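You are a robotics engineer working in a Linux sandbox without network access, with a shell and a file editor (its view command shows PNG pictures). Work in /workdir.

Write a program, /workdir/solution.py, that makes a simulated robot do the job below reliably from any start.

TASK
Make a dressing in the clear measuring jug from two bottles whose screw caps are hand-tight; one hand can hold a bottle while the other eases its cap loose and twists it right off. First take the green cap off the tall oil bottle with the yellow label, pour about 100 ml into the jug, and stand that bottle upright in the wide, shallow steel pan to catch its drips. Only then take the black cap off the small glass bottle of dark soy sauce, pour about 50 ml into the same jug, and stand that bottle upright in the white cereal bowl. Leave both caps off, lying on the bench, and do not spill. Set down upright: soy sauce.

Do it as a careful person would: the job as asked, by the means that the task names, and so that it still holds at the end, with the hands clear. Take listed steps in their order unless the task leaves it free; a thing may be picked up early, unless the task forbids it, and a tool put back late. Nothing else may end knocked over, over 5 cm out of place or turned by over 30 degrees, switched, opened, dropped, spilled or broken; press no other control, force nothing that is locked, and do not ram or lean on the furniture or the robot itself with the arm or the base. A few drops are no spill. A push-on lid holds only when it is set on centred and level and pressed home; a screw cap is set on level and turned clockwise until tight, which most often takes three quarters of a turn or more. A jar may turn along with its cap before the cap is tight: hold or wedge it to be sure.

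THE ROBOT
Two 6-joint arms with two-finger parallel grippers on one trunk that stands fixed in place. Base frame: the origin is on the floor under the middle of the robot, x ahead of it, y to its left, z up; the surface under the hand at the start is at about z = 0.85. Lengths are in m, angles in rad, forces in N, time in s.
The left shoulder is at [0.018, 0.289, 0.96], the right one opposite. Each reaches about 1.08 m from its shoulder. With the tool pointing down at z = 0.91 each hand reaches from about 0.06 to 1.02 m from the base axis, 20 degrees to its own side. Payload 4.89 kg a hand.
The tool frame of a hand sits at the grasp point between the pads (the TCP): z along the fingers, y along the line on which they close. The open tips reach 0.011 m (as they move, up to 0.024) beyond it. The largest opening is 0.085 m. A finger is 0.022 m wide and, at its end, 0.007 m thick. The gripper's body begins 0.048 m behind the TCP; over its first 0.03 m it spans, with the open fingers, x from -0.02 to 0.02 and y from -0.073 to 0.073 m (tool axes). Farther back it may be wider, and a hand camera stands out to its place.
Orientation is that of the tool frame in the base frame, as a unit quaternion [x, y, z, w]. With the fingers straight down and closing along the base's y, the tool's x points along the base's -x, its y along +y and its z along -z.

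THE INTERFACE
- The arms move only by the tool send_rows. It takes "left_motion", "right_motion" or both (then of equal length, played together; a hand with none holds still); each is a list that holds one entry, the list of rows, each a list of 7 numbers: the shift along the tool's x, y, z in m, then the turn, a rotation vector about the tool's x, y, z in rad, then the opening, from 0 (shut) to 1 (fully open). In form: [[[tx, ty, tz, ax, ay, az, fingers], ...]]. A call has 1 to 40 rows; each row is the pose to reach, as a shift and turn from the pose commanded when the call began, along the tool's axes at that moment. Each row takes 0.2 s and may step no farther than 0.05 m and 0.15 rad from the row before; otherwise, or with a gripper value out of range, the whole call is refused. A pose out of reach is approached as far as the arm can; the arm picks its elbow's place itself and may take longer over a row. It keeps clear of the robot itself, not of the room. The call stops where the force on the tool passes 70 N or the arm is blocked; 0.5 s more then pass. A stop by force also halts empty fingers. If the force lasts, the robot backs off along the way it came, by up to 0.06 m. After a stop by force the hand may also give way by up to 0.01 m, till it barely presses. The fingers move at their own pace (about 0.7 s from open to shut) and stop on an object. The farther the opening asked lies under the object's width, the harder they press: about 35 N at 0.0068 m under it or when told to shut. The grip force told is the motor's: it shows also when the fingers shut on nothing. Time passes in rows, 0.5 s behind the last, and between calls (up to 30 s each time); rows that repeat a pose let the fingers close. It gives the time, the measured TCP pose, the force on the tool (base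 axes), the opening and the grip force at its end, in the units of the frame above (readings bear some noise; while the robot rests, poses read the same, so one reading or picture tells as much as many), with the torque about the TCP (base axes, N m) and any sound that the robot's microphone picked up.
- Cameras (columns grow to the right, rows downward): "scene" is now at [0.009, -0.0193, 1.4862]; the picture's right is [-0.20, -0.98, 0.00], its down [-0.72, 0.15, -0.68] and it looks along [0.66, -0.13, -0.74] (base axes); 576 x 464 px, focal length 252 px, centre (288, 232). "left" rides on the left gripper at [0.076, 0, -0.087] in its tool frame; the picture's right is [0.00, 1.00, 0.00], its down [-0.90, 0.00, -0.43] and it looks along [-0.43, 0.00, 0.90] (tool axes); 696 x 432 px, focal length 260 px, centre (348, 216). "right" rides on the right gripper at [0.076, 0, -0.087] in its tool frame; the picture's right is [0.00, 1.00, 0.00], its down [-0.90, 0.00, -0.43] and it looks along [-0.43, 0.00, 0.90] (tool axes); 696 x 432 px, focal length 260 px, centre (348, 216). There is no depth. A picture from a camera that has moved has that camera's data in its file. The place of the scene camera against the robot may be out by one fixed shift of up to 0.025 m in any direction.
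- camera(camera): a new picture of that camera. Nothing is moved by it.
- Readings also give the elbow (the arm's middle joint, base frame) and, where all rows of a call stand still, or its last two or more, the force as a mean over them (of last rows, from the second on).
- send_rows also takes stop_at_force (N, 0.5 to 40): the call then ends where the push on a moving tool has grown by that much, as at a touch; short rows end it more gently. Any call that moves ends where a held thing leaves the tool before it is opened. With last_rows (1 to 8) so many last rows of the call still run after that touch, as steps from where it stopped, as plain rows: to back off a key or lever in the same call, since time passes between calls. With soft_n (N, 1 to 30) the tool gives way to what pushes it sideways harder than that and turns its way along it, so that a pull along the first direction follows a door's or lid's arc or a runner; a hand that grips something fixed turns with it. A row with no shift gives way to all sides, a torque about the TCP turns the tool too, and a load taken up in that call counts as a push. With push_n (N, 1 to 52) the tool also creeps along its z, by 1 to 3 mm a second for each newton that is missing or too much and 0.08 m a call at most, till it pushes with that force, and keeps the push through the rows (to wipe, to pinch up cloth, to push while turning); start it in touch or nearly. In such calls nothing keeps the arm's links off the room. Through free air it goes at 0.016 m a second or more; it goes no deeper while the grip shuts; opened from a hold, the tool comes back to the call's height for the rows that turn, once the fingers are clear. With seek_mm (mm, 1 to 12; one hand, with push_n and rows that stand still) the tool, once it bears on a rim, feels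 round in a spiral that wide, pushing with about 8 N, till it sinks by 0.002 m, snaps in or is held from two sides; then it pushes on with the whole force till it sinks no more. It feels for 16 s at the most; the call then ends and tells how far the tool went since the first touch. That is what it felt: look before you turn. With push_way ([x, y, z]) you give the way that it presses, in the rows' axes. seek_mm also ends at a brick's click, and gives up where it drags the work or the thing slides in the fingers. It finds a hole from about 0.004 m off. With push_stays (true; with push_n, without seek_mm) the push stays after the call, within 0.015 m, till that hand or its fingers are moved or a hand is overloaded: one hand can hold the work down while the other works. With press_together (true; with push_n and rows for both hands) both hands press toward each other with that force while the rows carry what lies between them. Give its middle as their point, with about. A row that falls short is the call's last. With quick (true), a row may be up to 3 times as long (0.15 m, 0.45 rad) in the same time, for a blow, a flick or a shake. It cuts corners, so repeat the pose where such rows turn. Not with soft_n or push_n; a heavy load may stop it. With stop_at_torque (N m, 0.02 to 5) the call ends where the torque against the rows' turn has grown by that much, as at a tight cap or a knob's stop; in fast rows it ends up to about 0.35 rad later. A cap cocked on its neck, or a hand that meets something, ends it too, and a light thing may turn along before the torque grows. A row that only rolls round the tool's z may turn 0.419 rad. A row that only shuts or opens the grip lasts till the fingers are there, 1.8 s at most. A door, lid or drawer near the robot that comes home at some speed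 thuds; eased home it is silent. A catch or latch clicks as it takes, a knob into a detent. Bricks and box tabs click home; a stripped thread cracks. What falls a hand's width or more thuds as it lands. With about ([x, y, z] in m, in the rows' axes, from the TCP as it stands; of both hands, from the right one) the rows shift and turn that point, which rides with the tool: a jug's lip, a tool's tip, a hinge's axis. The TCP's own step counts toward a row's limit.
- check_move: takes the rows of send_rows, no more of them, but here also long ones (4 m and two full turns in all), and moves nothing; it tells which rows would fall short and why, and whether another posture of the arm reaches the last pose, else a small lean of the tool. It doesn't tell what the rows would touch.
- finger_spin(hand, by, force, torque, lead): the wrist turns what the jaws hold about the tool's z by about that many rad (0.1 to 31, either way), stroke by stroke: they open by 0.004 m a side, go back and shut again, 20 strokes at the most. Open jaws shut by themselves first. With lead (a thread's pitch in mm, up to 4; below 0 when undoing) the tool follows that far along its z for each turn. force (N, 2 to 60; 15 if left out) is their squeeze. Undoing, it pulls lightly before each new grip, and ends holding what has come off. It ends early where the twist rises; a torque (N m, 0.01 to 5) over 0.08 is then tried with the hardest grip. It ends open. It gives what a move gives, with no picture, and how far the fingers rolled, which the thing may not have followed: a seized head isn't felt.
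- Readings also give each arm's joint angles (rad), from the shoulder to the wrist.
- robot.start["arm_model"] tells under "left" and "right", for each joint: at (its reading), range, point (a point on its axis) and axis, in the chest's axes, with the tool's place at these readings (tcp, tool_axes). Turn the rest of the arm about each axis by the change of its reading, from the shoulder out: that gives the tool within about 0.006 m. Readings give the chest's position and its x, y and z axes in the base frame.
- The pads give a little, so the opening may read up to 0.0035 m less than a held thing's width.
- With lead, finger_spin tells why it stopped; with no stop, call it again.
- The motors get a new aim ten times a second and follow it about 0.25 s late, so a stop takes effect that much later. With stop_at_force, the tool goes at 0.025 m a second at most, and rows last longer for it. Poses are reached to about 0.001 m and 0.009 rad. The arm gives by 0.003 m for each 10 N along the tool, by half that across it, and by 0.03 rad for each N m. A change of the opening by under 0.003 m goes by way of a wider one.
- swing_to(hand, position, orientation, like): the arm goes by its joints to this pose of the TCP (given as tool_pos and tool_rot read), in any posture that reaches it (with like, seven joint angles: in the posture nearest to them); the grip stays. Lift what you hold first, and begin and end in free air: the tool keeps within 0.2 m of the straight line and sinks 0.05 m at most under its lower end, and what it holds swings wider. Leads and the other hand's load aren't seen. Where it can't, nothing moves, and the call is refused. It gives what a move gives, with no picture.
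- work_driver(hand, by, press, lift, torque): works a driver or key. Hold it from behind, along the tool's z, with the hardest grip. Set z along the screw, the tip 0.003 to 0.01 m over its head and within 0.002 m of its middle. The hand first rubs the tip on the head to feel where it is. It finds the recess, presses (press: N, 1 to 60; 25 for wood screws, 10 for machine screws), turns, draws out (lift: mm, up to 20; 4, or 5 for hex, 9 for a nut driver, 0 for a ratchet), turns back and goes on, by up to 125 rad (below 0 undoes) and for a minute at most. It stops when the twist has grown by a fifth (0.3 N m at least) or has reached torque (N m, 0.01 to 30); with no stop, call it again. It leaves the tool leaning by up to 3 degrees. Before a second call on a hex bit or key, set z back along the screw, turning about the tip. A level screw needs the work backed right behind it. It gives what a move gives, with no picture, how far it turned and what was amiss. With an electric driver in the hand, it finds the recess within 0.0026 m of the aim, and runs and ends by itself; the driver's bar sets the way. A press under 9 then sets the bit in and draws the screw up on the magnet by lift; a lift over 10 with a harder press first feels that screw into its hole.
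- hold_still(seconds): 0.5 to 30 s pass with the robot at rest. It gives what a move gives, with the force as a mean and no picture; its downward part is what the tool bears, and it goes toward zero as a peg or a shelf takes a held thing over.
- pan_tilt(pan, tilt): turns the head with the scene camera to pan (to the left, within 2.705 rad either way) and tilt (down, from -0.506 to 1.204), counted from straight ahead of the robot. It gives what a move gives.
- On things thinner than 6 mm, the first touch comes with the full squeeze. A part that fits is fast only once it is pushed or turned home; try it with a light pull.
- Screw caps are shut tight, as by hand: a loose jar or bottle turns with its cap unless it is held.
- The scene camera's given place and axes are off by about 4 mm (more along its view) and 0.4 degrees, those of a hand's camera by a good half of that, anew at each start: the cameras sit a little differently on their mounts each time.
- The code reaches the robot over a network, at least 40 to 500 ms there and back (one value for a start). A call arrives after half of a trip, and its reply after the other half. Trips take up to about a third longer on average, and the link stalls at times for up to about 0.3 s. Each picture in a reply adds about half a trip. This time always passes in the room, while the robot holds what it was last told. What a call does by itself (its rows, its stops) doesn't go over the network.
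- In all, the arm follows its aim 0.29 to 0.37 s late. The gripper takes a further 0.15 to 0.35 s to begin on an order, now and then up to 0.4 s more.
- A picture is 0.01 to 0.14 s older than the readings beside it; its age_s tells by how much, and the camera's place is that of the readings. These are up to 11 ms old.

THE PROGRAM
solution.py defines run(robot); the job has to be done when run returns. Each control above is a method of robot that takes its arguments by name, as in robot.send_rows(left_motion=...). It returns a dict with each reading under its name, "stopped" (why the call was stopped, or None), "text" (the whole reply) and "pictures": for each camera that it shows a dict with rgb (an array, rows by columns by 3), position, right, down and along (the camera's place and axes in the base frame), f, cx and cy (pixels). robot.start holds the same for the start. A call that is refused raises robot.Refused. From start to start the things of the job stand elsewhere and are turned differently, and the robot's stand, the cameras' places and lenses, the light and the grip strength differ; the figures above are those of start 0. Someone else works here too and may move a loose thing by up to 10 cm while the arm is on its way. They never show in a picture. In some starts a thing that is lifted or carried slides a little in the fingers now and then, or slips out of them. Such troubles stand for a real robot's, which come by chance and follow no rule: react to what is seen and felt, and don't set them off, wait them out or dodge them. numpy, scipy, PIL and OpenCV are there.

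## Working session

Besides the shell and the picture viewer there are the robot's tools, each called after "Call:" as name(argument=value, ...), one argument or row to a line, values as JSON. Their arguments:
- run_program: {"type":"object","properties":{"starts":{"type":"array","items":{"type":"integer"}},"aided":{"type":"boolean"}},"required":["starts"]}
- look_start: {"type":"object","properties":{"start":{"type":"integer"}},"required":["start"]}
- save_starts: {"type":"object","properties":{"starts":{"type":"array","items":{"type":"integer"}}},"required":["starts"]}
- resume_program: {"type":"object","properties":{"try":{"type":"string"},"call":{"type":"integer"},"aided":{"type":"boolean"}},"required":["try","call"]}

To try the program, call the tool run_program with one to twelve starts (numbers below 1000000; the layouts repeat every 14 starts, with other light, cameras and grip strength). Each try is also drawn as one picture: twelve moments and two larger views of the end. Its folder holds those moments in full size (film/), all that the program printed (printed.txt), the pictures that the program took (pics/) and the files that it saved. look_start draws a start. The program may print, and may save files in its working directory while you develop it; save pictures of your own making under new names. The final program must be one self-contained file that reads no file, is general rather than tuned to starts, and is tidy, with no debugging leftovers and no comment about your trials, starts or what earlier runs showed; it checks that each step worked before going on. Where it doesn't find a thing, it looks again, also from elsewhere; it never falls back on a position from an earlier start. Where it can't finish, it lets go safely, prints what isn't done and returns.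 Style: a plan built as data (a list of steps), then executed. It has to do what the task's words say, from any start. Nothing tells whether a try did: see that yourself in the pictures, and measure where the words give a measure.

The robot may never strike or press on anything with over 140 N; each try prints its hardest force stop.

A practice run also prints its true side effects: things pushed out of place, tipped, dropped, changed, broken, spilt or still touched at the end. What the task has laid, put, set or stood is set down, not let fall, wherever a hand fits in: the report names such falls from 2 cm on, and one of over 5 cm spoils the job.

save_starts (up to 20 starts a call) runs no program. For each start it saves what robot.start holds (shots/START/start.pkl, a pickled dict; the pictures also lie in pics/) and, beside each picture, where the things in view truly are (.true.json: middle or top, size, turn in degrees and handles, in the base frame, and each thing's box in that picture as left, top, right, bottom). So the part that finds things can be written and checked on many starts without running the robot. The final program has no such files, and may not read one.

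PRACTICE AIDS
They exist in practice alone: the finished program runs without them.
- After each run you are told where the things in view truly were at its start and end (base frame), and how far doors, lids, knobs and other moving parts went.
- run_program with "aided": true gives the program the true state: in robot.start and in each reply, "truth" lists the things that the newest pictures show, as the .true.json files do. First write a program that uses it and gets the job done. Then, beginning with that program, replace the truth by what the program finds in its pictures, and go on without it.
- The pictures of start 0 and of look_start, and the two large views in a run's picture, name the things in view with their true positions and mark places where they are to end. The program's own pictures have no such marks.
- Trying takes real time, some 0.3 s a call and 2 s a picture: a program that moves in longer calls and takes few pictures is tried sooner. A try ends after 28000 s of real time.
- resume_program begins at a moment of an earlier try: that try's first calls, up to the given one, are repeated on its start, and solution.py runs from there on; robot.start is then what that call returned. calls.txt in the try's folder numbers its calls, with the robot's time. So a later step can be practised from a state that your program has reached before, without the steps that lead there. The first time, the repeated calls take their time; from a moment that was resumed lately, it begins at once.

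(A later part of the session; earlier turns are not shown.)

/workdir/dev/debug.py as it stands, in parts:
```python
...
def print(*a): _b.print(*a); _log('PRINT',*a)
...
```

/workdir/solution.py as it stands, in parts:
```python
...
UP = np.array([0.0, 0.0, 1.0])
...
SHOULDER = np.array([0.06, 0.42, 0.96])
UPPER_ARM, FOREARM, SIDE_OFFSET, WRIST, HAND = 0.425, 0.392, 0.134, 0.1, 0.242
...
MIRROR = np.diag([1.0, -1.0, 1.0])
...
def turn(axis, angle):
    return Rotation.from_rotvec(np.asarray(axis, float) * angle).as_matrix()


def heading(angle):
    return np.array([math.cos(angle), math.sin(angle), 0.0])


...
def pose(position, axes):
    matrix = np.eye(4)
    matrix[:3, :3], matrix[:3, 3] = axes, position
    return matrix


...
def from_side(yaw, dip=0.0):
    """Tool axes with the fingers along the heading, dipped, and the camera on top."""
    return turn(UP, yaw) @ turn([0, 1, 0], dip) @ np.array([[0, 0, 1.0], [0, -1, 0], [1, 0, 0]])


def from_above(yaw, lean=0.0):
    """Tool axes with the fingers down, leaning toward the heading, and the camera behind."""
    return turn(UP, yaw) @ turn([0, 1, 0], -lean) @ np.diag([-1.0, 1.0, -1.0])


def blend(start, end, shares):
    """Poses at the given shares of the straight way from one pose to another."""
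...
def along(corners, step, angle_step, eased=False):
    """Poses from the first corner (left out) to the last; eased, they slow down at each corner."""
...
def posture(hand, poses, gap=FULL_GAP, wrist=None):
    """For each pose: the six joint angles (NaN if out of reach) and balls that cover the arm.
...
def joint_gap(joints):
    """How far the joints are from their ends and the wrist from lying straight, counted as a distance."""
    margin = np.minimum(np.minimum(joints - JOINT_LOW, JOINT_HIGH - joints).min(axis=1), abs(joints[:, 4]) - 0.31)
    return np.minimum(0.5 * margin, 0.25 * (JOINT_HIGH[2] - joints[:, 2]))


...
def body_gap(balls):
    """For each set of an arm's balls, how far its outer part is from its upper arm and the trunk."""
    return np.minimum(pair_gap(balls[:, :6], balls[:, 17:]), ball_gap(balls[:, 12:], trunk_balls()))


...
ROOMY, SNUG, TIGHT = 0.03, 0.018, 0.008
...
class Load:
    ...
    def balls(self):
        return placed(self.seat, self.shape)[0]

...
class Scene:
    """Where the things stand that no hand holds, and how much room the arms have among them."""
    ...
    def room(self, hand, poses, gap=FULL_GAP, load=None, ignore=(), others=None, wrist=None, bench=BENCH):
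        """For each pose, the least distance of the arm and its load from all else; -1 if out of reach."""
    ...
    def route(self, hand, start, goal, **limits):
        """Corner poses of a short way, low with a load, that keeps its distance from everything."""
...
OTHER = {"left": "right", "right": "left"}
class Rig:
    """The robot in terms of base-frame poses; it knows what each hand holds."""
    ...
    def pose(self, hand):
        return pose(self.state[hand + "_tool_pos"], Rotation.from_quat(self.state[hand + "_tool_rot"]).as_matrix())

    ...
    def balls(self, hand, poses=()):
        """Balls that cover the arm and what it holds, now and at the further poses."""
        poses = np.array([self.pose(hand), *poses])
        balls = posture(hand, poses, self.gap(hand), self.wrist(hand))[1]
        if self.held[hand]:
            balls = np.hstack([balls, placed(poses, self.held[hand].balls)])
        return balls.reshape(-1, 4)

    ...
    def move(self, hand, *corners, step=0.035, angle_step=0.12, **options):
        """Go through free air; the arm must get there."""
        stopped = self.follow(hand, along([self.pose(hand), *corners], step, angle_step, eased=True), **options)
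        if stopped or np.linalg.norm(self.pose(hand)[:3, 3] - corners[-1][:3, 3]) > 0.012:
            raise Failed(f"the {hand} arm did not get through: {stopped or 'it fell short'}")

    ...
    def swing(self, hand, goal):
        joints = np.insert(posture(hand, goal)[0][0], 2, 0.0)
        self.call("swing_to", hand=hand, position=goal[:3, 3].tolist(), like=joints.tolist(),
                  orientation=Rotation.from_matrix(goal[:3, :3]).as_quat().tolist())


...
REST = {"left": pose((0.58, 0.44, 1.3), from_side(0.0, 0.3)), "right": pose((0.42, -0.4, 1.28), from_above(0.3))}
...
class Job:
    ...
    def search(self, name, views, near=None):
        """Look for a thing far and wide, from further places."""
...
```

```bash
cd /workdir && cat src/h_job.py
```

```text
# ---------------------------------------------------------------- the steps

SURVEY = (("right", (0.36, -0.27, 1.32), 0.0), ("left", (0.33, 0.2, 1.32), 0.0), ("left", (0.5, 0.53, 1.33), 0.1),
          ("right", (0.46, -0.04, 1.32), 0.0), ("right", (0.62, -0.3, 1.3), 0.1), ("left", (0.7, 0.22, 1.3), 0.2))
SEARCH = ((0.4, -0.3, 1.3), (0.36, 0.05, 1.3), (0.62, 0.08, 1.3), (0.62, -0.25, 1.3))
REST = {"left": pose((0.58, 0.44, 1.3), from_side(0.0, 0.3)), "right": pose((0.42, -0.4, 1.28), from_above(0.3))}
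# The scores from which a match is believed: in the many views of the survey, and in a few views near a known place.
SURE_IN_SURVEY = {"oil": 0.42, "bowl": 0.48, "soy": 0.26, "pan": 0.3, "jug": 0.43}
SURE = {"oil": 0.36, "soy": 0.36, "open oil": 0.38, "open soy": 0.36, "jug": 0.38, "pan": 0.38, "bowl": 0.45,
        "oil cap": 0.38, "soy cap": 0.4}
LEAST_ROOM = {"pan": 0.004, "bowl": 0.016}      # with less, the right hand brings the bottle to the dish
POURING_ROUNDS = ((0.0, 2), (0.85, 2), (0.98, 1), (0.98, 1))    # (share to pour up to, long weighings after it)
CAP_SHAPE = np.array([[0, 0, 0.012, 0.02]])


class Job:
    """The steps of the job. Each first makes sure of what it needs, so that it can be tried again."""

    def __init__(self, robot):
        self.rig = Rig(robot)
        self.scene = Scene()
        self.opened = set()
        self.doses = {}
        self.aimed = None       # while pouring: the function from the bottle's tilt to the tool pose

    # -- getting about

    def limits(self, hand):
        return dict(gap=max(self.rig.gap(hand), self.rig.opening[hand] * FULL_GAP), load=self.rig.held[hand],
                    others=self.rig.balls(OTHER[hand]), wrist=self.rig.wrist(hand))

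    def travel(self, hand, goal):
        start = self.rig.pose(hand)
        if not np.allclose(start, goal, atol=0.002):
            pace = dict(step=0.02, angle_step=0.08) if self.rig.held[hand] else {}
            self.rig.move(hand, *self.scene.route(hand, start, goal, **self.limits(hand)), **pace)

    def lift(self, hand, height):
        """Raise the load till its foot is at least at a height over the bench."""
        missing = BENCH + height - self.rig.where(hand)[2, 3]
        if missing > 0.002:
            self.rig.move(hand, shifted(self.rig.pose(hand), UP * missing), step=0.012)

    def set_down(self, hand):
        """Lower the load by feel till it stands. An early touch counts only when it comes again at that height."""
        rig, load = self.rig, self.rig.held[hand]
        height = lambda: rig.where(hand)[2, 3] - BENCH - self.scene.floor(rig.where(hand)[:2, 3])
        touched = np.inf
        while touched > 0.005:
            if not rig.feel(hand, shifted(rig.pose(hand), -UP * (height() + load.slide + 0.04)), 2.5, step=0.002):
                raise Failed(f"nothing was felt under the {load.name}")
            if height() > touched - 0.003:
                break
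            touched = height()
        if hand == "left" and height() > 0.01:
            self.slid()
        if height() > (0.012 if load.shape is CAP_SHAPE else 0.025):
            rig.move(hand, shifted(rig.pose(hand), UP * 0.02), step=0.012)
            raise Failed(f"the {load.name} met something on its way down")
        load.slide += height()

    def set_aside(self, hand):
        """Stand the load on a free part of the bench nearby, and keep hold of it."""
        if hand == "left":
            self.slid()
        self.lift(hand, 0.02)
        load, where = self.rig.held[hand], self.rig.where(hand)
        yaws = np.radians(np.arange(-70, 6, 15)) if hand == "left" else [bearing(where[:3, 0])]
        lowest = self.scene.free_spot(hand, where[:2, 3], yaws, **dict(self.limits(hand), load=replace(load, slide=0)))
        self.travel(hand, shifted(lowest, UP * (load.slide + 0.03)))
        try:
            self.set_down(hand)
        except Failed:
            if self.rig.held[hand]:
                self.scene.places["obstacle"] = self.rig.where(hand)[:2, 3]
            raise

    def rest(self):
        for hand in ("left", "right"):
            self.travel(hand, REST[hand])

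    # -- looking

    def find(self, views, name, near=None, within=0.14):
        """Where the views show a thing, or None."""
        looks = "open " + name if name in self.opened else name
        may_share = lambda a, b: a in self.opened and b in FLOORS
        taken = [(place, POSTS[other][0][0] + 0.01) for other, place in self.scene.places.items()
                 if other != name and not may_share(name, other) and not may_share(other, name)]
        foot = self.scene.floor(near) if name in self.opened else 0.0
        place, score = locate(views, looks, near, within, BENCH + foot, taken)
        if near is None:
            return place if score > SURE_IN_SURVEY[name] else None
        return place if score + BENEFIT * (np.linalg.norm(place - near) < EXPECTED) > SURE[looks] else None

    def survey(self):
        """Find everything from above, then turn the left wrist over for its side grips."""
        views, scene = [], self.scene
        for hand, position, lean in SURVEY:
            self.travel(hand, pose(position, from_above(0.0, lean)))
            views.append(self.rig.view(hand))
        for name in SURE_IN_SURVEY:
            place = self.find(views, name)
            scene.places[name] = self.search(name, views) if place is None else place
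        scene.turns["jug"] = handle_turn(views, scene.places["jug"])
        scene.clutter = Clutter(views, [(place, POSTS[name][0][0] + (0.055 if name == "jug" else 0.03))
                                        for name, place in scene.places.items()])
        self.rig.swing("left", REST["left"])

    def search(self, name, views, near=None):
        """Look for a thing far and wide, from further places."""
        for position in SEARCH:
            with suppress(Failed):
                self.travel("right", pose(position, from_above(0.0)))
                views.append(self.rig.view("right"))
                place = self.find(views if near is None else views[-3:], name, near, within=0.25)
                if place is not None and len(views) > 1:
                    return place
        raise Failed(f"the {name} is not to be seen")

    def look_at(self, name, sweep=()):
        """See anew where a thing stands, clear of the poses that the left hand is to take; tell whether it has moved.

        A new place is believed only when it is seen from two sides.
        """
        scene, before = self.scene, self.scene.places[name]
        views, tried = [], []
        for goal in scene.viewpoints(name, self.rig.pose("right"), self.rig.balls("left", sweep)):
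            if len(tried) == 4 or any(np.linalg.norm(goal[:3, 3] - position) < 0.1 for position in tried):
                continue
            tried.append(goal[:3, 3])
            with suppress(Failed):
                self.travel("right", goal)
                views.append(self.rig.view("right"))
                place = self.find(views[-2:], name, before)
                if place is not None and (len(views) > 1 or np.linalg.norm(place - before) < EXPECTED):
                    break
        else:
            place = self.search(name, views, before)
        moved = np.linalg.norm(place - before) > EXPECTED
        scene.places[name] = place if moved else (before + place) / 2
        if moved:
            scene.turns.pop(name, None)
        return moved

    def top(self, bottle):
        """The height over its foot at which a bottle is pinched to carry it, and its width there."""
        if bottle.name in self.opened:
            return bottle.mouth, bottle.neck_width
        return bottle.cap_top - 0.012, bottle.cap_width

    def confirm(self, bottle, view, place):
        """Make sure from a close view that a bottle still stands at a place; tell where exactly."""
        seen = self.find([view], bottle.name, place, within=0.025)
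        if seen is None or np.linalg.norm(seen - place) > 0.016:
            raise Failed(f"the {bottle.title} is not where it was")
        return seen

    def sight(self, bottle):
        """Centre on a bottle's top from two opposite sides, so that the camera's own error cancels; tell its pose."""
        scene, name = self.scene, bottle.name
        self.look_at(name)
        place, views, found = scene.places[name], [], []
        overs = [backed(top_grip(place, bottle.cap_top + scene.floor(place), facing(place), lean), 0.06)
                 for lean in LEANS]
        pairs = [[over @ pose((0, 0, 0), turn(UP, roll)) for roll in (-np.pi / 2, np.pi / 2)] for over in overs]
        rooms = [min(SNUG, *scene.room("right", pair, **self.limits("right"))) for pair in pairs]
        for goal in pairs[int(np.argmax(rooms))]:
            self.travel("right", goal)
            views.append(self.rig.view("right"))
            found.append(self.confirm(bottle, views[-1], found[0] if found else place))
        place = scene.places[name] = np.mean(found, axis=0)
        scene.turns[name] = flats_turn(views, place) if bottle.square else 0.0
        return upright(place, scene.turns[name], scene.floor(place))

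    def slid(self):
        """See whether the bottle has slid farther down in the left hand, and allow for it."""
        rig, load = self.rig, self.rig.held["left"]
        seen = sag(View(rig.picture("left")), load.name, rig.pose("left") @ load.grip)
        if load.first_sag is None:
            load.first_sag = seen
        slide = seen - load.first_sag if rig.gap("left") > load.width - 0.004 else 0.06
        if slide < load.slide + 0.004:
            return False
        load.slide = slide
        return True

    # -- taking hold and letting go

    def hold(self, hand, name, shape, where):
        """Note that the hand now holds a thing that is at the given pose."""
        self.rig.held[hand] = Load(name, self.rig.gap(hand), shape, np.linalg.inv(self.rig.pose(hand)) @ where)
        self.scene.places.pop(name, None)

    def let_go(self, hand):
        """Open the fingers and draw them back."""
        rig, load = self.rig, self.rig.held[hand]
        if load and not rig.holds(OTHER[hand], load.name):
            self.scene.places[load.name] = rig.where(hand)[:2, 3]
        rig.fingers(hand, FULL_GAP if hand == "left" else min(rig.gap(hand) + 0.034, FULL_GAP))
        rig.move(hand, backed(rig.pose(hand), 0.085 if hand == "left" else 0.06), step=0.015)

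    def close_on(self, hand, bottle, grip, width, where):
        """Feel forward to the grip and shut the hand on a bottle that stands at a pose.

        The other hand first lets go of an open bottle, which two grips at once could crush.
        """
        rig = self.rig
        touched = rig.feel(hand, grip, 5.0, step=0.005)
        if not touched and bottle.name in self.opened and rig.holds(OTHER[hand], bottle.name):
            self.let_go(OTHER[hand])
        if touched or abs(rig.fingers(hand, 0) - width) > 0.006:
            self.let_go(hand)
            raise Failed(f"the {hand} hand missed the {bottle.title}")
        self.hold(hand, bottle.name, bottle.shape, where)

    def pinch(self, bottle, grip, where):
        """Come down round a bottle's cap or neck and shut the right hand on it."""
        width = self.top(bottle)[1]
        self.rig.opening["right"] = (width + 0.036) / FULL_GAP
        self.travel("right", backed(grip, 0.055))
        if not self.rig.held["left"]:
            self.confirm(bottle, self.rig.view("right"), where[:2, 3])
        self.close_on("right", bottle, grip, width, where)

    def clasp(self, bottle, place, yaw):
        """Come up to a bottle from the side and shut the left hand round its body."""
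        grip = side_grip(bottle, place, yaw)
        self.travel("left", backed(grip, 0.085))
        self.rig.move("left", backed(grip, 0.055))
        self.close_on("left", bottle, grip, bottle.width, upright(place, yaw))

    def carry(self, end):
        """Bring the bottle in the right hand to a pose."""
        self.lift("right", LOW)
        self.travel("right", end @ np.linalg.inv(self.rig.held["right"].seat))

    def take(self, bottle):
        """Bring a bottle by its top to where both hands have room, and grip its body with the left hand."""
        rig, scene = self.rig, self.scene
        if rig.holds("left", bottle.name):
            return
        self.travel("left", REST["left"])
        start = self.sight(bottle)
        top = self.top(bottle)[0] + scene.floor(start[:2, 3])
        pinch, end, yaw = scene.hand_over(bottle, top, start, REST["left"])
        self.pinch(bottle, pinch, start)
        if end is not start:
            self.carry(end)
            self.set_down("right")
        self.clasp(bottle, rig.where("right")[:2, 3], yaw)
        if rig.held["right"]:
            self.let_go("right")

    def regrip(self, bottle):
        """Stand the bottle on the bench, see how far ahead of the left hand it is, and grip it anew."""
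        self.travel("right", REST["right"])
        self.set_aside("left")
        where = self.rig.where("left")
        self.let_go("left")
        self.look_at(bottle.name)
        self.travel("right", REST["right"])
        ahead, aside = (self.scene.places[bottle.name] - where[:2, 3]) @ where[:2, :2]
        if abs(aside) > EXPECTED:
            raise Failed(f"the {bottle.title} is not where it was")
        self.clasp(bottle, where[:2, 3] + ahead * where[:2, 0], bearing(where[:3, 0]))

    def secure(self, bottle, height):
        """Raise the bottle in the left hand to a height; if it has slid far, stand it and grip it anew."""
        rig = self.rig
        for _ in range(3):
            self.slid()
            if rig.held["left"].slide < bottle.most_slide:
                self.lift("left", height)
                self.slid()
            if rig.held["left"].slide < bottle.most_slide:
                self.lift("left", height)
                return
            self.regrip(bottle)
        raise Failed(f"the {bottle.title} keeps sliding")

    # -- caps

    def uncap(self, bottle):
        """Ease the cap loose and twist it right off, while the left hand holds the bottle."""
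        rig = self.rig
        if bottle.name in self.opened:
            return
        self.take(bottle)
        where = rig.where("left")
        self.pinch(bottle, top_grip(where[:2, 3], bottle.cap_top, bearing(where[:3, 0])), where)
        for _ in range(4):
            reply = rig.call("finger_spin", hand="right", by=-12.0, force=30.0, torque=2.0, lead=-3.0)
            if "come off" in (reply["stopped"] or ""):
                break
        else:
            raise Failed(f"the cap of the {bottle.title} did not come off")
        self.opened.add(bottle.name)
        tool = rig.pose("right")
        self.hold("right", bottle.cap, CAP_SHAPE, pose(tool[:3, 3] - 0.022 * UP, turn(UP, bearing(-tool[:3, 0]))))
        self.lift("right", bottle.mouth + 0.032)

    def lay_cap(self, bottle):
        """Lay the cap on a free part of the bench, and see that it lies there."""
        if self.rig.holds("right", bottle.cap):
            self.set_aside("right")
            self.let_go("right")
        self.look_at(bottle.cap)

    # -- pouring

    def tilt(self):
        """How far the bottle in the left hand is tilted, in degrees."""
        return math.degrees(math.acos(min(1.0, self.rig.where("left")[2, 2])))

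    def tip(self, tilt):
        """Bring the bottle that is aimed at the jug to a tilt."""
        tilts = np.linspace(self.tilt(), tilt, max(1, math.ceil(abs(tilt - self.tilt()) / 3)) + 1)[1:]
        stopped = self.rig.follow("left", along([self.rig.pose("left"), *map(self.aimed, tilts)], 0.025, 0.07))
        if stopped:
            raise Failed(f"the bottle could not be tilted: {stopped}")

    def straighten(self):
        self.tip(0)
        self.aimed = None

    def aim(self, bottle):
        """Bring the bottle's lip over the jug, tilted almost far enough to pour."""
        self.look_at("jug")
        for _ in range(6):
            self.secure(bottle, 0.025)
            tool = self.scene.pouring(bottle, self.rig.held["left"])
            sweep = [tool(tilt) for tilt in range(0, 111, 15)]
            sweep += list(along([self.rig.pose("left"), tool(0)], 0.08, 0.4))
            if self.look_at("jug", sweep):
                continue
            self.travel("left", tool(0))
            if self.slid() or self.look_at("jug", sweep):
                continue
            self.aimed = tool
            self.tip(bottle.first_tilt)
            if not self.look_at("jug", sweep):
                return
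            self.straighten()
        raise Failed(f"the {bottle.title} could not be brought over the jug")

    def pour(self, bottle, millilitres):
        """Tilt the bottle by small steps and weigh it after each, till it is lighter by the amount."""
        rig = self.rig
        self.take(bottle)
        self.aim(bottle)
        dose = self.doses.setdefault(bottle.name, Dose(bottle, rig.state["clock"]))

        def weigh_at(tilt, seconds):
            dose.advance(self.tilt(), rig.state["clock"] + 0.6)
            self.tip(tilt)
            weight = rig.weight("left", seconds)
            dose.weigh(tilt, rig.state["clock"], seconds, weight)

        tilt = bottle.first_tilt
        for share, weighings in POURING_ROUNDS:
            if dose.amount() > 0.95 * millilitres:
                break
            while dose.amount() < share * millilitres and tilt < 112:
                tilt = dose.next_tilt(tilt, 1.03 * share * millilitres, 6.0, 2.5)
                weigh_at(tilt, 4)
            for _ in range(weighings):
                weigh_at(bottle.first_tilt, 30)
        self.straighten()
        if dose.amount() < 0.85 * millilitres:
            raise Failed(f"only about {dose.amount():.0f} ml have run out")
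        print(f"poured about {dose.amount():.0f} ml from the {bottle.title}")

    # -- putting away

    def stand(self, bottle, dish):
        """Stand the open bottle in its dish: with the left hand if that has room, else with the right."""
        if not self.rig.holds("left", bottle.name) and self.stands_in(bottle, dish):
            return
        self.take(bottle)
        if not self.stand_from_side(bottle, dish):
            self.stand_from_above(bottle, dish)
        if not self.stands_in(bottle, dish):
            raise Failed(f"the {bottle.title} does not stand in the {dish}")

    def stands_in(self, bottle, dish):
        apart = lambda: np.linalg.norm(self.scene.places[bottle.name] - self.scene.places[dish])
        self.travel("left", REST["left"])
        self.look_at(bottle.name)
        if apart() > 0.02:
            self.look_at(dish)
        return apart() < POSTS[dish][0][0] / 2

    def stand_from_side(self, bottle, dish):
        """Tell whether the left hand had room to stand the bottle in the dish."""
        rig, scene = self.rig, self.scene
        clear = POSTS[dish][0][1] + 0.03
        for _ in range(6):
            self.travel("right", REST["right"])
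            if scene.dish_grip(rig.held["left"], dish)[1] < LEAST_ROOM[dish]:
                return False
            self.secure(bottle, clear)
            grip = scene.dish_grip(rig.held["left"], dish)[0]
            self.travel("left", shifted(grip, UP * clear))
            if self.look_at(dish, [grip, backed(grip, 0.085)]) or self.slid():
                continue
            rig.move("left", shifted(rig.pose("left"), [*(scene.places[dish] - rig.where("left")[:2, 3]), 0]))
            self.set_down("left")
            if not self.look_at(dish, [backed(grip, 0.085)]):
                self.let_go("left")
                return True
        raise Failed(f"the {bottle.title} could not be brought into the {dish}")

    def stand_from_above(self, bottle, dish):
        """Pass the bottle to the right hand, which carries it by its neck into the dish."""
        rig, scene = self.rig, self.scene
        self.set_aside("left")
        self.look_at(dish)
        start = rig.where("left")
        clear, own = POSTS[dish][0][1] + 0.03, bearing(start[:3, 0])
        ends = [upright(scene.places[dish], own + spin, clear) for spin in (0, 0.5, -0.5, 1.0)]
        pinch, end = scene.carrying(bottle, bottle.mouth, start, ends, rig.pose("left"), REST["left"])
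        self.pinch(bottle, pinch, start)
        self.travel("left", REST["left"])
        self.carry(end)
        seen = self.find([rig.view("right")], dish, scene.places[dish])
        if seen is not None and np.linalg.norm(seen - scene.places[dish]) > EXPECTED:
            scene.places[dish] = end[:2, 3] = seen
            self.carry(end)
        self.set_down("right")
        self.let_go("right")

    # -- after a failed step

    def recover(self):
        """Bring a tilted bottle upright, and free the hands that have lost their load or their purpose."""
        rig = self.rig
        rig.weight("left", 1.0)
        if self.aimed and rig.held["left"]:
            self.straighten()
        self.aimed = None
        while rig.dropped:
            name, place = rig.dropped.popitem()
            if not any(rig.holds(hand, name) for hand in OTHER):
                self.scene.places[name] = place
        if any(rig.holds("right", bottle.name) for bottle in (OIL, SOY)):
            if rig.where("right")[2, 3] > BENCH + 0.01:
                self.set_aside("right")
            self.let_go("right")
        for hand, load in list(rig.held.items()):
            capped = hand == "left" and load and load.name not in self.opened
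            if capped or not load and rig.opening[hand] == 0:
                self.let_go(hand)

    def give_up(self):
        """Set down whatever is still held and take the hands away."""
        for hand in ("right", "left"):
            with suppress(Failed):
                if self.rig.held[hand]:
                    self.set_aside(hand)
                    self.let_go(hand)
                self.travel(hand, REST[hand])


@dataclass(frozen=True)
class Step:
    title: str
    action: Callable
    arguments: tuple = ()
    vital: bool = True      # whether the steps after it depend on it


PLAN = [
    Step("find the things", Job.survey),
    Step("take the green cap off the oil bottle", Job.uncap, (OIL,)),
    Step("lay the green cap on the bench", Job.lay_cap, (OIL,), vital=False),
    Step("pour 100 ml of oil into the jug", Job.pour, (OIL, 100)),
    Step("stand the oil bottle in the pan", Job.stand, (OIL, "pan")),
    Step("take the black cap off the soy sauce bottle", Job.uncap, (SOY,)),
    Step("lay the black cap on the bench", Job.lay_cap, (SOY,), vital=False),
    Step("pour 50 ml of soy sauce into the jug", Job.pour, (SOY, 50)),
    Step("stand the soy sauce bottle in the bowl", Job.stand, (SOY, "bowl")),
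    Step("take the hands away", Job.rest),
]


def attempt(job, step):
    """Do a step, trying again after trouble; tell whether it is done."""
    for _ in range(4 if step.vital else 2):
        try:
            step.action(job, *step.arguments)
            return True
        except Failed as trouble:
            print(f"{step.title}: {trouble}")
        for _ in range(2):
            with suppress(Failed):
                job.recover()
                break
    return False


def run(robot):
    job, undone = Job(robot), []
    for number, step in enumerate(PLAN):
        if attempt(job, step):
            continue
        if step.vital or job.rig.held["right"]:
            undone += PLAN[number:]
            job.give_up()
            break
        undone.append(step)
    print("not done: " + "; ".join(step.title for step in undone) if undone else "the dressing is made")
```

```bash
cd /workdir && ls runs | tail -15; ls runs/016_start108* | head -40; d=$(ls -d runs/016_start108*/ | head -1); cat $d/printed.txt; sed -n 45,85p $d/calls.txt | cut -c1-260
```

```text
015_start65
015_start66
015_start67
016_start100
016_start101
016_start102
016_start103
016_start104
016_start105
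016_start106
016_start107
016_start108
016_start109
016_start110
016_start111
calls.txt
film
film.png
pics
printed.txt
solution.py
pour 100 ml of oil into the jug: only about 24 ml have run out
pour 100 ml of oil into the jug: only about 34 ml have run out
pour 100 ml of oil into the jug: only about 42 ml have run out
pour 100 ml of oil into the jug: only about 49 ml have run out
not done: pour 100 ml of oil into the jug; stand the oil bottle in the pan; take the black cap off the soy sauce bottle; lay the black cap on the bench; pour 50 ml of soy sauce into the jug; stand the soy sauce bottle in the bowl; take the hands away
45 146.4 s send_rows
46 149.4 s send_rows
47 149.6 s camera
48 153.0 s send_rows
49 153.2 s camera
50 153.9 s camera
51 155.8 s send_rows
52 156.0 s camera
53 160.0 s send_rows
54 160.1 s camera
55 163.0 s send_rows
56 163.2 s camera
57 165.1 s send_rows
58 165.3 s camera
59 170.0 s send_rows
60 171.8 s send_rows
61 172.0 s camera
62 173.5 s send_rows
63 204.2 s hold_still
64 205.2 s send_rows
65 235.9 s hold_still
66 236.8 s send_rows
67 241.5 s hold_still
68 242.5 s send_rows
69 247.2 s hold_still
70 248.1 s send_rows
71 252.8 s hold_still
72 253.8 s send_rows
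73 258.4 s hold_still
74 259.4 s send_rows
75 264.1 s hold_still
76 265.1 s send_rows
77 269.8 s hold_still
78 270.7 s send_rows
79 275.4 s hold_still
80 276.3 s send_rows
81 281.0 s hold_still
82 282.0 s send_rows
83 286.8 s hold_still
84 287.7 s send_rows
85 292.4 s hold_still
```

```bash
cd /workdir && cat dev/debug.py dev/build.sh dev/both.sh dev/level.py; wc -l dev/mock.py
```

```text
# ======== practice-only logging ========
import pickle as _pk, time as _time, builtins as _b
_LOG=open('log.txt','w'); _T={}; _S={'n':0,'clock':0,'views':[],'dose':[],'aided':False}
def _log(*a): _b.print('%6.1f #%d'%(_S['clock'],_S['n']),*a,file=_LOG,flush=True)
def print(*a): _b.print(*a); _log('PRINT',*a)
def _truth(things):
    for t in things or []:
        _S['aided']=True
        n=t['name']; c=np.array(t.get('centre',t.get('top',[0,0,0])),float); k=None
        if n=='sunflower oil bottle': k='oil'
        if n=='soy sauce bottle': k='soy'
        if n=='measuring jug': k='jug'; a=np.radians(t['yaw']); c[:2]-=0.0125*np.array([np.cos(a),np.sin(a)])
        if n=='shallow pan': k='pan'
        if n=='bowl': k='bowl'
        if n=='used noodle cup': k='cup'
        if n=='lid': k='oilcap' if max(t['size'][:2])>0.033 else 'soycap'
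        if k:
            touched=_S.setdefault('touched',{}).get(k[:3],-1)
            if k in _T and 'cap' not in k and touched<_T[k][3] and np.linalg.norm(_T[k][0]-c)>0.004: _log('   TRUTH MOVED',k,_T[k][0].round(3),_T[k][1],'seen',_T[k][3],'->',c.round(3),t.get('yaw'),t.get('tilt'))
            _T[k]=(c,t.get('yaw'),t.get('tilt'),_S['n'])
class _Spy:
    def __init__(s,r): s._r=r; s.start=r.start; s.Refused=r.Refused; _truth(r.start.get('truth')); s.last=dict(r.start)
    def __getattr__(s,name):
        f=getattr(s._r,name)
        def call(**kw):
            try: r=f(**kw)
            except Exception as e: _log('   REFUSED',name,e); raise
            _S['n']+=1; _S['clock']=r.get('clock',_S['clock']); s.last.update(r); rig=_S['job'].rig
            for h in('left','right'):
                if rig.held[h]: _S.setdefault('touched',{})[rig.held[h].name[:3]]=_S['n']
            if name=='camera':
                _truth(r.get('truth'))
                for h in('left','right'):
                    held=rig.held[h]; k=held and held.name.replace(' ','')
                    if k in _T and _T[k][3]==_S['n']:
                        P=rig.pose(h); v=((_T[k][0]-P[:3,3])@P[:3,:3])*1000; key=(h,k)
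                        if _S.get('inhand',{}).get(key) is None or abs(_S['inhand'][key]-v).max()>1.9:
                            _S.setdefault('inhand',{})[key]=v
                            _log('   inhand',h,k,v.round(0),'tilt',_T[k][2],'model %.0f'%np.degrees(np.arccos(min(1,(P@held.seat)[2,2]))),'gap',rig.gap(h),'z %.3f'%P[2,3])
            if name not in('camera','hold_still') and (r.get('stopped') or name=='finger_spin'):
                h=kw.get('hand') or ('left' if 'left_motion' in kw else 'right')
                _log('   stop',name,h,r[h+'_tool_pos'],r[h+'_force'],r[h+'_finger_gap'],str(r['stopped']).replace('the force on the tool changed by as much as was asked','TOUCH')[:130].split('; the commanded')[0],r.get('fingers rolled',''))
            for l in r.get('text','').split('\n'):
                if l and not l.startswith(('left','right','chest','head','clock','stopped','fingers rolled','strokes','hardest','stops so','taken')): _log('   text:',l[:150])
            return r
        return call
def _wrap(cls,name,after=None,before=None):
    f=getattr(cls,name) if cls else globals()[name]
    def g(*a,**k):
        if before: before(*a,**k)
        t=_time.process_time(); r=f(*a,**k); _S['cpu']=_time.process_time()-t
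        if after:
            q=after(r,*a,**k)
            if q is not None: r=q
        return r
    setattr(cls,name,g) if cls else globals().__setitem__(name,g)
    return g
def _loc(r,views,name,*a,**k):
    t=_T.get(name.replace('open ','').replace(' ',''))
    _log('   locate',name,len(views),r[0].round(3),'%.2f'%r[1],'err',None if t is None else ((r[0]-t[0][:2])*1000).round(1),'%.1fs'%_S['cpu'])
    _S['views'].append((name,[v._id for v in views],a,k,r,dict(_T)))
    if _TRUST and ' ' in name and t is not None and t[2] is not None and t[2]<8: return t[0][:2].copy(),0.9
_wrap(None,'locate',_loc)
_wrap(None,'flats_turn',lambda r,*a:_log('   flats %.0f'%np.degrees(r),'oil' in _T and _T['oil'][1] is not None and 'err %.0f'%((np.degrees(r)-_T['oil'][1]+45)%90-45)))
_wrap(None,'handle_turn',lambda r,*a:_log('   handle %.0f'%np.degrees(r),'jug' in _T and 'err %.0f'%((np.degrees(r)-_T['jug'][1]+180)%360-180)))
def _view(r,self,picture,hidden=(),*a,**k):
    self._id=_S['n']; _pk.dump((picture,hidden,dict(_T)),open('v%03d.pkl'%_S['n'],'wb'))
_wrap(View,'__init__',_view)
_wrap(Job,'__init__',lambda r,self,*a:_S.__setitem__('job',self))
_wrap(Scene,'hand_over',lambda r,s,b,*a,**k:_log('   spot',r[1][:3,3].round(3),'%.0f'%np.degrees(r[2]),'lean %.0f'%np.degrees(np.arccos(min(1,-r[0][2,2]))),'%.1fs'%_S['cpu']))
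_wrap(None,'sag',lambda r,*a:_log('   sag %.0f'%(1000*r)))
_wrap(Job,'set_down',lambda r,s,h:_log('   down',s.rig.held[h].name,s.rig.where(h)[:3,3].round(3),'slide %.0f'%(1000*s.rig.held[h].slide)))
_wrap(Scene,'dish_grip',lambda r,*a,**k:_log('   dish %.0f room %.3f'%(np.degrees(bearing(r[0][:3,2])),r[1])))
_wrap(Scene,'route',lambda r,s,h,a,b,**k:_log('   route',h,b[:3,3].round(3),len(r),'top %.2f'%max(c[2,3] for c in r),'room %.3f'%s.room(h,along([a]+r,.025,.12),**k).min(),'%.1fs'%_S['cpu']))
_wrap(Rig,'fingers',lambda r,s,h,g:_log('   fingers',h,round(g,3),r,s.state[h+'_gripper_force'],s.state[h+'_force']))
def _weigh(r,s,tilt,clock,seconds,weight):
    _S['dose'].append((s.newton_per_ml,tilt,clock,seconds,weight)); _log('   dose %.2f %.0fs %.2f -> %.1f'%(tilt,seconds,weight,s.amount()))
_wrap(Dose,'weigh',_weigh)
def _snap(rig,cam):
    """aided: an extra picture for the truth"""
    if _S['aided']: rig.robot.camera(camera=cam)
_wrap(Job,'hold',lambda r,s,h,*a:(_S.setdefault('inhand',{}).clear(),_snap(s.rig,h))[1])
_wrap(Job,'carry',lambda r,s,*a:_snap(s.rig,'right'))
for _n in('recover','set_aside','give_up','stand_from_above','search'): _wrap(Job,_n,before=lambda s,*a,_n=_n,**k:_log('  >',_n))
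_TRUST=False
_run=run
def run(robot):
    for i,st in enumerate(PLAN):
        PLAN[i]=Step(st.title,(lambda job,*a,st=st:(_log('STEP',st.title),st.action(job,*a))[1]),st.arguments,st.vital)
    try: _run(_Spy(robot))
    finally: _pk.dump((_S['views'],_S['dose']),open('dbg.pkl','wb')); _log('END')
#!/bin/sh
cd /workdir; cat src/[a-z]_*.py > solution.py
[ "$1" = final ] || cat dev/debug.py >> solution.py
python3 -m py_compile solution.py && rm -rf __pycache__
#!/bin/sh
cd /workdir; export OMP_NUM_THREADS=1 OPENBLAS_NUM_THREADS=1
python3 dev/mock.py 0,1,2,3,4,5,6 "$@" > /tmp/a.txt 2>&1 &
python3 dev/mock.py 7,8,9,10,11,12,13 "$@" > /tmp/b.txt 2>&1; wait; cat /tmp/a.txt /tmp/b.txt | cut -c1-230
"""Side views of the jug from the logged pictures: after the oil (k=1) and after the soy (k=2)."""
import sys; sys.path.insert(0,'/workdir/dev')
import glob,pickle,re,numpy as np,vis,cv2
from PIL import Image
ims=[]; K=int(sys.argv[2])
for d in sorted(glob.glob('/workdir/runs/'+sys.argv[1])):
    L=open(d+'/log.txt').read(); pours=[(int(m[1]),int(m[2])) for m in re.finditer(r'#(\d+) PRINT poured about (\d+)',L)]
    best=None
    for f in sorted(glob.glob(d+'/v[0-9]*.pkl')):
        n=int(f[-7:-4]); k=sum(n>a for a,_ in pours)
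        if k!=K: continue
        p,hid,T=pickle.load(open(f,'rb'))
        p={**p,**{q:np.array(p[q]) for q in('position','right','down','along')}}
        c=T['jug'][0][:2]; e=np.array([*c,.865])-p['position']; uv=vis.proj(p,[*c,.865]); sl=np.degrees(np.arctan2(np.hypot(*e[:2]),-e[2]))
        free=(25<uv[0]<670 and 20<uv[1]<240) or (abs(uv[0]-348)<70 and uv[1]<330 and len(hid))
        q=np.sin(np.radians(sl))/np.linalg.norm(e)
        if e@p['along']>0 and free and len(hid) and (best is None or q>best[0]): best=(q,sl,n,p,c,np.linalg.norm(e))
    if best is None: continue
    q,sl,n,p,c,dist=best
    print(d[-2:],n,'slant %.0f dist %.2f'%(sl,dist),pours)
    e=np.array([*c,0])-p['position']*np.array([1,1,0]); e/=np.linalg.norm(e)
    im=vis.sideview(p,c-e[:2]*.049,(-.07,.07),(-.02,.1),.00035); cv2.putText(im,f'{d[-2:]} {K}',(300,20),0,.6,(255,255,0)); ims.append(im)
while len(ims)%4: ims.append(ims[0]*0)
Image.fromarray(np.vstack([np.hstack(ims[i:i+4]) for i in range(0,len(ims),4)])).save('/workdir/m%d.png'%K)
149 dev/mock.py
```

```bash
cd /workdir && ls runs/016_start108/pics | head -50; cat src/[a-z]_*.py > solution.py && cat >> solution.py <<'EOF'


def run(robot):
    print(robot.start["text"])
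    rig = Rig(robot)
    P = rig.pose("left")
    np.set_printoptions(precision=3, suppress=True)
    print(P)
    j, b = posture("left", P, 0.078)
    print("model joints", j, "joint gap", joint_gap(j), "body gap", body_gap(b))
    for axis in range(3):
        for sign in (1, -1):
            rows = []
            for k in range(1, 6):
                r = [0.0] * 7
                r[3 + axis] = sign * 0.07 * k
                rows.append(r)
            try:
                print("turn", axis, sign, robot.check_move(left_motion=[rows])["text"])
            except Exception as e:
                print("refused", e)
    for axis in range(3):
        for sign in (1, -1):
            rows = []
            for k in range(1, 6):
                r = [0.0] * 7
                r[axis] = sign * 0.015 * k
                rows.append(r)
            try:
                print("shift", axis, sign, robot.check_move(left_motion=[rows])["text"])
            except Exception as e:
                print("refused", e)
EOF
```

```text
000_left.json
000_left.png
000_right.json
000_right.png
000_scene.json
000_scene.png
002_right.json
002_right.png
004_left.json
004_left.png
007_left.json
007_left.png
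009_right.json
009_right.png
012_right.json
012_right.png
014_left.json
014_left.png
019_right.json
019_right.png
024_right.json
024_right.png
028_right.json
028_right.png
031_right.json
031_right.png
063_right.json
063_right.png
065_right.json
065_right.png
066_left.json
066_left.png
068_left.json
068_left.png
071_right.json
071_right.png
073_left.json
073_left.png
075_right.json
075_right.png
079_right.json
079_right.png
244_right.json
244_right.png
245_left.json
245_left.png
246_left.json
246_left.png
248_right.json
248_right.png
```

Call:
resume_program(
  try="016_start108",
  call=60,
)

```text
start 108: the program ran to its end; ended at 172 s after 12 calls; force stops 0; side effects: oil tipped; oil is still touched; picture: runs/017_start108/film.png
truly, at the start (base frame, m): sunflower oil bottle middle [0.522, 0.121, 0.986], turned -107.0 degrees; measuring jug middle [0.472, -0.153, 0.922], turned 50.0 degrees; shallow pan top [0.757, 0.155, 0.854], turned 97.0 degrees; soy sauce bottle middle [0.384, 0.248, 0.941], turned -59.0 degrees; bowl top [0.67, -0.17, 0.858], turned -90.0 degrees; lid middle [0.522, 0.121, 1.117], turned -107.0 degrees; lid middle [0.384, 0.248, 1.027], turned -59.0 degrees
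truly, at the end (base frame, m): sunflower oil bottle middle [0.463, -0.03, 1.028], turned -104.0 degrees; measuring jug middle [0.472, -0.153, 0.922], turned 50.0 degrees; shallow pan top [0.757, 0.155, 0.854], turned 97.0 degrees; soy sauce bottle middle [0.384, 0.248, 0.941], turned -59.0 degrees; bowl top [0.67, -0.17, 0.858], turned -90.0 degrees; lid middle [0.352, -0.077, 0.859], turned -101.0 degrees; lid middle [0.384, 0.248, 1.027], turned -59.0 degrees; cereal bowl middle [0.67, -0.17, 0.884], turned -90.0 degrees; shallow steel pan middle [0.757, 0.155, 0.874], turned 97.0 degrees; rice cooker heat dial middle [0.773, -0.22, 0.902], turned to 210.0 degrees (shut 210.0, open 0.0); mug middle [0.68, -0.47, 0.897], turned -120.0 degrees; used noodle cup middle [0.57, 0.36, 0.902], turned -90.0 degrees
truly, parts that move: spray bottle trigger turns from 0 (shut) to 20 (open) degrees: -0 at the start, -0 to -0 on the way, -0 at the end; kettle lid turns from 0 (shut) to 82 (open) degrees: -0 at the start, -0 to -0 on the way, -0 at the end; rice cooker heat dial turns from 210 (shut) to 0 (open) degrees: 210 at the start, 210 to 210 on the way, 210 at the end; kitchen scale tare button slides from 0 (shut) to 2 (open) mm: -0 at the start, -0 to -0 on the way, -0 at the end; left stock cupboard door turns from 0 (shut) to 108 (open) degrees: 0 at the start, 0 to 0 on the way, 0 at the end
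clock: 169.6
left_tool_pos: [0.4595, -0.0156, 1.0161]
left_tool_rot: [0.668, -0.289, 0.617, -0.299]
left_force: [-0.5, -0.8, -8.7]
left_torque: [-0.14, 0.06, 0.0]
left_finger_gap: 0.0773
left_gripper_force: 35.3
left_joint angles: [0.942, 0.353, 0.0, 1.843, 0.517, -2.555, -0.77]
left_elbow: [0.1403, 0.2978, 1.3576]
right_tool_pos: [0.4025, -0.2667, 1.0863]
right_tool_rot: [-0.468, 0.808, 0.176, 0.311]
right_force: [-0.1, -0.5, -0.6]
right_torque: [0.0, -0.03, 0.01]
right_finger_gap: 0.0702
right_gripper_force: 0.1
right_joint angles: [-0.485, -0.679, 0.0, 2.323, 1.682, 0.84, -1.52]
right_elbow: [-0.1725, -0.2863, 1.2903]
right joints allow a turn about the tool's z of: [4.538, -1.396]
chest position: [0.0001, 0.0001, 0.9598]
chest axes: [[1.0, 0.0, -0.0001], [0.0, 1.0, 0.0], [0.0001, 0.0, 1.0]]
head pan, tilt: [0.021, 0.693]
[[ 0.071 -0.017  0.997  0.46 ]
 [-0.755 -0.654  0.043 -0.016]
 [ 0.652 -0.756 -0.06   1.016]
 [ 0.     0.     0.     1.   ]]
model joints [[ 0.943  0.352  1.843  0.516 -2.554 -0.77 ]] joint gap [0.118] body gap [0.126]
turn 0 1 left hand would fall short: row 1, 2, 3, 4, 5 (row 1: the arm would meet the robot's body; short by 0.0 m and 0.07 rad; no clear posture reaches the last pose from here; it does with the tool turned by [0.017, -0.192, 0.175] rad about the base axes)
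turn 0 -1 every row is in reach
turn 1 1 every row is in reach
turn 1 -1 left hand would fall short: row 1, 2, 3, 4, 5 (row 1: the arm would meet the robot's body; short by 0.0 m and 0.07 rad; another posture of the arm reaches the last pose)
turn 2 1 left hand would fall short: row 1, 2, 3, 4 (row 1: the arm would meet the robot's body; short by 0.0 m and 0.07 rad; another posture of the arm reaches the last pose)
turn 2 -1 every row is in reach
shift 0 1 left hand would fall short: row 1, 2, 3, 4, 5 (row 1: the arm would meet the robot's body; short by 0.015 m and 0.0 rad; another posture of the arm reaches the last pose)
shift 0 -1 every row is in reach
shift 1 1 left hand would fall short: row 1, 2, 3, 4, 5 (row 1: the arm would meet the robot's body; short by 0.015 m and 0.0 rad; another posture of the arm reaches the last pose)
shift 1 -1 every row is in reach
shift 2 1 every row is in reach
shift 2 -1 left hand would fall short: row 1, 2, 3, 4, 5 (row 1: the arm would meet the robot's body; short by 0.015 m and 0.0 rad; another posture of the arm reaches the last pose)
```

```bash
cd /workdir && cat > dev/selfmap.py <<'EOF'


import pickle, re


def fk(hand, j):
    pan, lift, elbow, nod, bend, roll = -j[0], *j[1:]
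    out = heading(pan); left = np.cross(UP, out)
    middle = UPPER_ARM * (math.sin(lift) * out + math.cos(lift) * UP) + FOREARM * (math.sin(lift + elbow) * out + math.cos(lift + elbow) * UP) - SIDE_OFFSET * left
    a = lift + elbow - nod
    link = math.cos(a) * out - math.sin(a) * UP
    z = -math.cos(bend) * left + math.sin(bend) * np.cross(left, link)
    x = -math.cos(roll) * link + math.sin(roll) * np.cross(z, link)
    flip = np.eye(3) if hand == "left" else MIRROR
    return pose(flip @ (SHOULDER + middle + WRIST * link + HAND * z), flip @ np.stack([x, np.cross(z, x), z], 1) @ flip)


def ask(rig, hand, poses):
    local = np.linalg.inv(rig.pose(hand)) @ np.array(poses)
    rows = np.c_[local[:, :3, 3], Rotation.from_matrix(local[:, :3, :3]).as_rotvec(), np.ones(len(local))]
    try:
        r = rig.robot.check_move(**{hand + "_motion": [rows.tolist()]})
    except rig.robot.Refused as e:
        return None, str(e)
    m = re.search(r"row ([\d, ]+)\(", r["text"])
    return ([int(k) - 1 for k in m[1].split(",")] if m else []), r["text"]


def run(robot):
    np.set_printoptions(precision=2, suppress=True, linewidth=200)
    rig, scene, out = Rig(robot), Scene(), []
    rig.move("right", REST["right"])
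    rig.move("left", pose((0.5, 0.53, 1.33), from_above(0.0)))
    rig.swing("left", REST["left"])
    print(robot.check_move(left_motion=[[[0, 0, 0.01, 0, 0, 0, 1]]]))
    bends = -np.arange(2.0, 2.79, 0.025)
    for nod in (-0.8, -0.4, 0.0, 0.3, 0.6, 0.9, 1.2, 1.6):
        line = []
        for roll in np.arange(-2.4, 2.41, 0.15):
            poses = [fk("left", (0.2, 0.1, 1.5, nod, b, roll)) for b in bends]
            lead = list(blend(rig.pose("left"), poses[0], [0.25, 0.5, 0.75]))
            short, text = ask(rig, "left", lead + poses)
            out.append(("map", "left", np.array(lead + poses), short, text))
            line.append(np.nan if short is None else 9.0 if not short else -bends[short[0] - 3] if short[0] >= 3 else 0.0)
        print("nod", nod, np.array(line))
    random = np.random.default_rng(1)
    for hand in ("left", "right"):
        others, done = rig.balls(OTHER[hand]), 0
        while done < 350:
            u = random.uniform
            if hand == "left":
                goal = pose((u(0.25, 0.85), u(-0.42, 0.45), u(0.92, 1.25)), from_side(u(-2.1, 0.9), u(0, 0.25)) @ turn(UP, u(-2, 2) * (u() < 0.6)))
            else:
                goal = pose((u(0.15, 0.85), u(-0.55, 0.4), u(0.88, 1.4)), from_above(u(-2, 2.7), u(-0.25, 0.75)))
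            if not TIGHT < scene.room(hand, [goal], others=others)[0] < (0.06 if u() < 0.8 else 1):
                continue
            try:
                corners = scene.route(hand, rig.pose(hand), goal, others=others)
            except Failed:
                continue
            poses = along([rig.pose(hand), *corners], 0.05, 0.15)
            if len(poses) > 40:
                continue
            done += 1
            short, text = ask(rig, hand, poses)
            out.append(("way", hand, poses, short, text))
            if short:
                j, b = posture(hand, poses[short[0]])
                print(hand, short[0], len(poses), j[0], "room %.3f" % scene.room(hand, [poses[short[0]]], others=others)[0], poses[short[0]][:3, 3], text[-200:])
            elif short is None:
                print(hand, text)
    pickle.dump(out, open("self.pkl", "wb"))
EOF
cat src/[a-z]_*.py dev/selfmap.py > solution.py && python3 - <<'EOF'
import solution as s, numpy as np
j=(0.2,0.1,1.5,0.3,-2.2,0.5)
print(s.posture('left',s.fk('left',j))[0], s.fk('left',j)[:3,3])
j=(0.2,0.1,1.5,0.3,1.2,0.5)
print(s.posture('right',s.fk('right',j))[0])
EOF
rm -rf __pycache__
```

```text
[[ 0.2  0.1  1.5  0.3 -2.2  0.5]] [0.69826274 0.29920621 1.32741252]
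[[0.2 0.1 1.5 0.3 1.2 0.5]]
```

Call:
run_program(
  starts=[0],
)

```text
start 0: the program ran to its end; ended at 303 s after 968 calls; force stops 0; side effects: none; picture: runs/018_start0/film.png
truly, at the start (base frame, m): sunflower oil bottle middle [0.569, -0.087, 0.986], turned 86.0 degrees; measuring jug middle [0.47, -0.26, 0.922], turned -83.0 degrees; shallow pan top [0.78, 0.045, 0.854], turned -87.0 degrees; soy sauce bottle middle [0.553, 0.14, 0.941], turned 24.0 degrees; bowl top [0.642, -0.261, 0.858], turned 179.0 degrees; lid middle [0.553, 0.14, 1.027], turned 24.0 degrees; lid middle [0.569, -0.087, 1.117], turned 86.0 degrees; used noodle cup middle [0.57, 0.31, 0.902], turned -90.0 degrees
truly, at the end (base frame, m): sunflower oil bottle middle [0.569, -0.087, 0.986], turned 86.0 degrees; measuring jug middle [0.47, -0.26, 0.922], turned -83.0 degrees; shallow pan top [0.78, 0.045, 0.854], turned -87.0 degrees; soy sauce bottle middle [0.553, 0.14, 0.941], turned 24.0 degrees; bowl top [0.642, -0.261, 0.858], turned 179.0 degrees; spray bottle trigger middle [0.87, 0.437, 1.075], turned to -0.0 degrees (shut 0.0, open 20.0); lid middle [0.569, -0.087, 1.117], turned 86.0 degrees; lid middle [0.553, 0.14, 1.027], turned 24.0 degrees; used noodle cup middle [0.57, 0.31, 0.902], turned -90.0 degrees; kitchen scale tare button middle [0.574, 0.425, 0.869], slid to -0.0 (shut 0.0, open 0.002); kitchen scale middle [0.66, 0.48, 0.859], turned -90.0 degrees
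truly, parts that move: kitchen scale tare button slides from 0 (shut) to 2 (open) mm: -0 at the start, -0 to -0 on the way, -0 at the end; spray bottle trigger turns from 0 (shut) to 20 (open) degrees: -0 at the start, -0 to -0 on the way, -0 at the end
.021 m and 0.0 rad; no clear posture reaches the last pose from here; it does with the tool turned by [-0.035, 0.0, -0.262] rad about the base axes)
right 4 5 [-1.35 -0.98  1.99  1.05  1.46 -1.24] room 0.057 [ 0.24 -0.47  1.17] right hand would fall short: row 5 (row 5: the arm would meet the robot's body; short by 0.017 m and 0.035 rad; another posture of the arm reaches the last pose)
right 13 14 [1.2  0.78 0.39 0.96 1.86 2.21] room 0.010 [0.26 0.26 1.17] row 14: the arm would meet the other arm; short by 0.008 m and 0.017 rad; no clear posture reaches the last pose from here; it does with the tool turned by [0.436, 0.297, 0.0] rad about the base axes)
right 17 18 [ 1.06  0.62  1.58  2.89  1.28 -0.33] room 0.035 [0.27 0.37 0.96] w 18: the arm would meet the other arm; short by 0.044 m and 0.07 rad; no clear posture reaches the last pose from here; it does with the tool turned by [-0.349, 0.297, 0.244] rad about the base axes)
right 17 18 [1.19 0.89 0.46 1.37 1.71 1.39] room 0.012 [0.27 0.38 1.08] ow 18: the arm would meet the other arm; short by 0.029 m and 0.052 rad; no clear posture reaches the last pose from here; it does with the tool turned by [0.209, 0.14, 0.035] rad about the base axes)
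right 15 18 [ 1.05  0.55  1.52  2.31  1.35 -0.64] room 0.041 [0.26 0.3  0.93] right hand would fall short: row 16, 17, 18 (row 16: the arm would meet the other arm; short by 0.051 m and 0.087 rad; no clear posture reaches the last pose from here)
right 23 30 [-0.55 -0.41  1.65  0.93  1.84  2.48] room 0.165 [ 0.29 -0.48  1.23] right hand would fall short: row 24, 25, 26, 27, 28, 29, 30 (row 24: joint 6 at its end (1 is at the shoulder); short by 0.003 m and 0.89 rad; another posture of the arm reaches the last pose)
right 13 14 [-0.01 -0.99  2.52  1.53  1.6   1.77] room 0.012 [ 0.2  -0.29  0.97] 14: the arm would meet the robot's body; short by 0.025 m and 0.122 rad; no clear posture reaches the last pose from here; it does with the tool turned by [-0.227, -0.14, 0.0] rad about the base axes)
right 16 18 [ 0.95  0.63  1.34  2.02  0.94 -1.42] room 0.067 [0.26 0.33 0.96] right hand would fall short: row 17, 18 (row 17: the arm would meet the other arm; short by 0.009 m and 0.017 rad; no clear posture reaches the last pose from here)
right 14 15 [ 1.09  0.28  1.95  2.72  1.35 -0.39] room 0.019 [0.19 0.22 0.97] right hand would fall short: row 15 (row 15: the arm would meet the other arm; short by 0.024 m and 0.052 rad; no clear posture reaches the last pose from here)
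```

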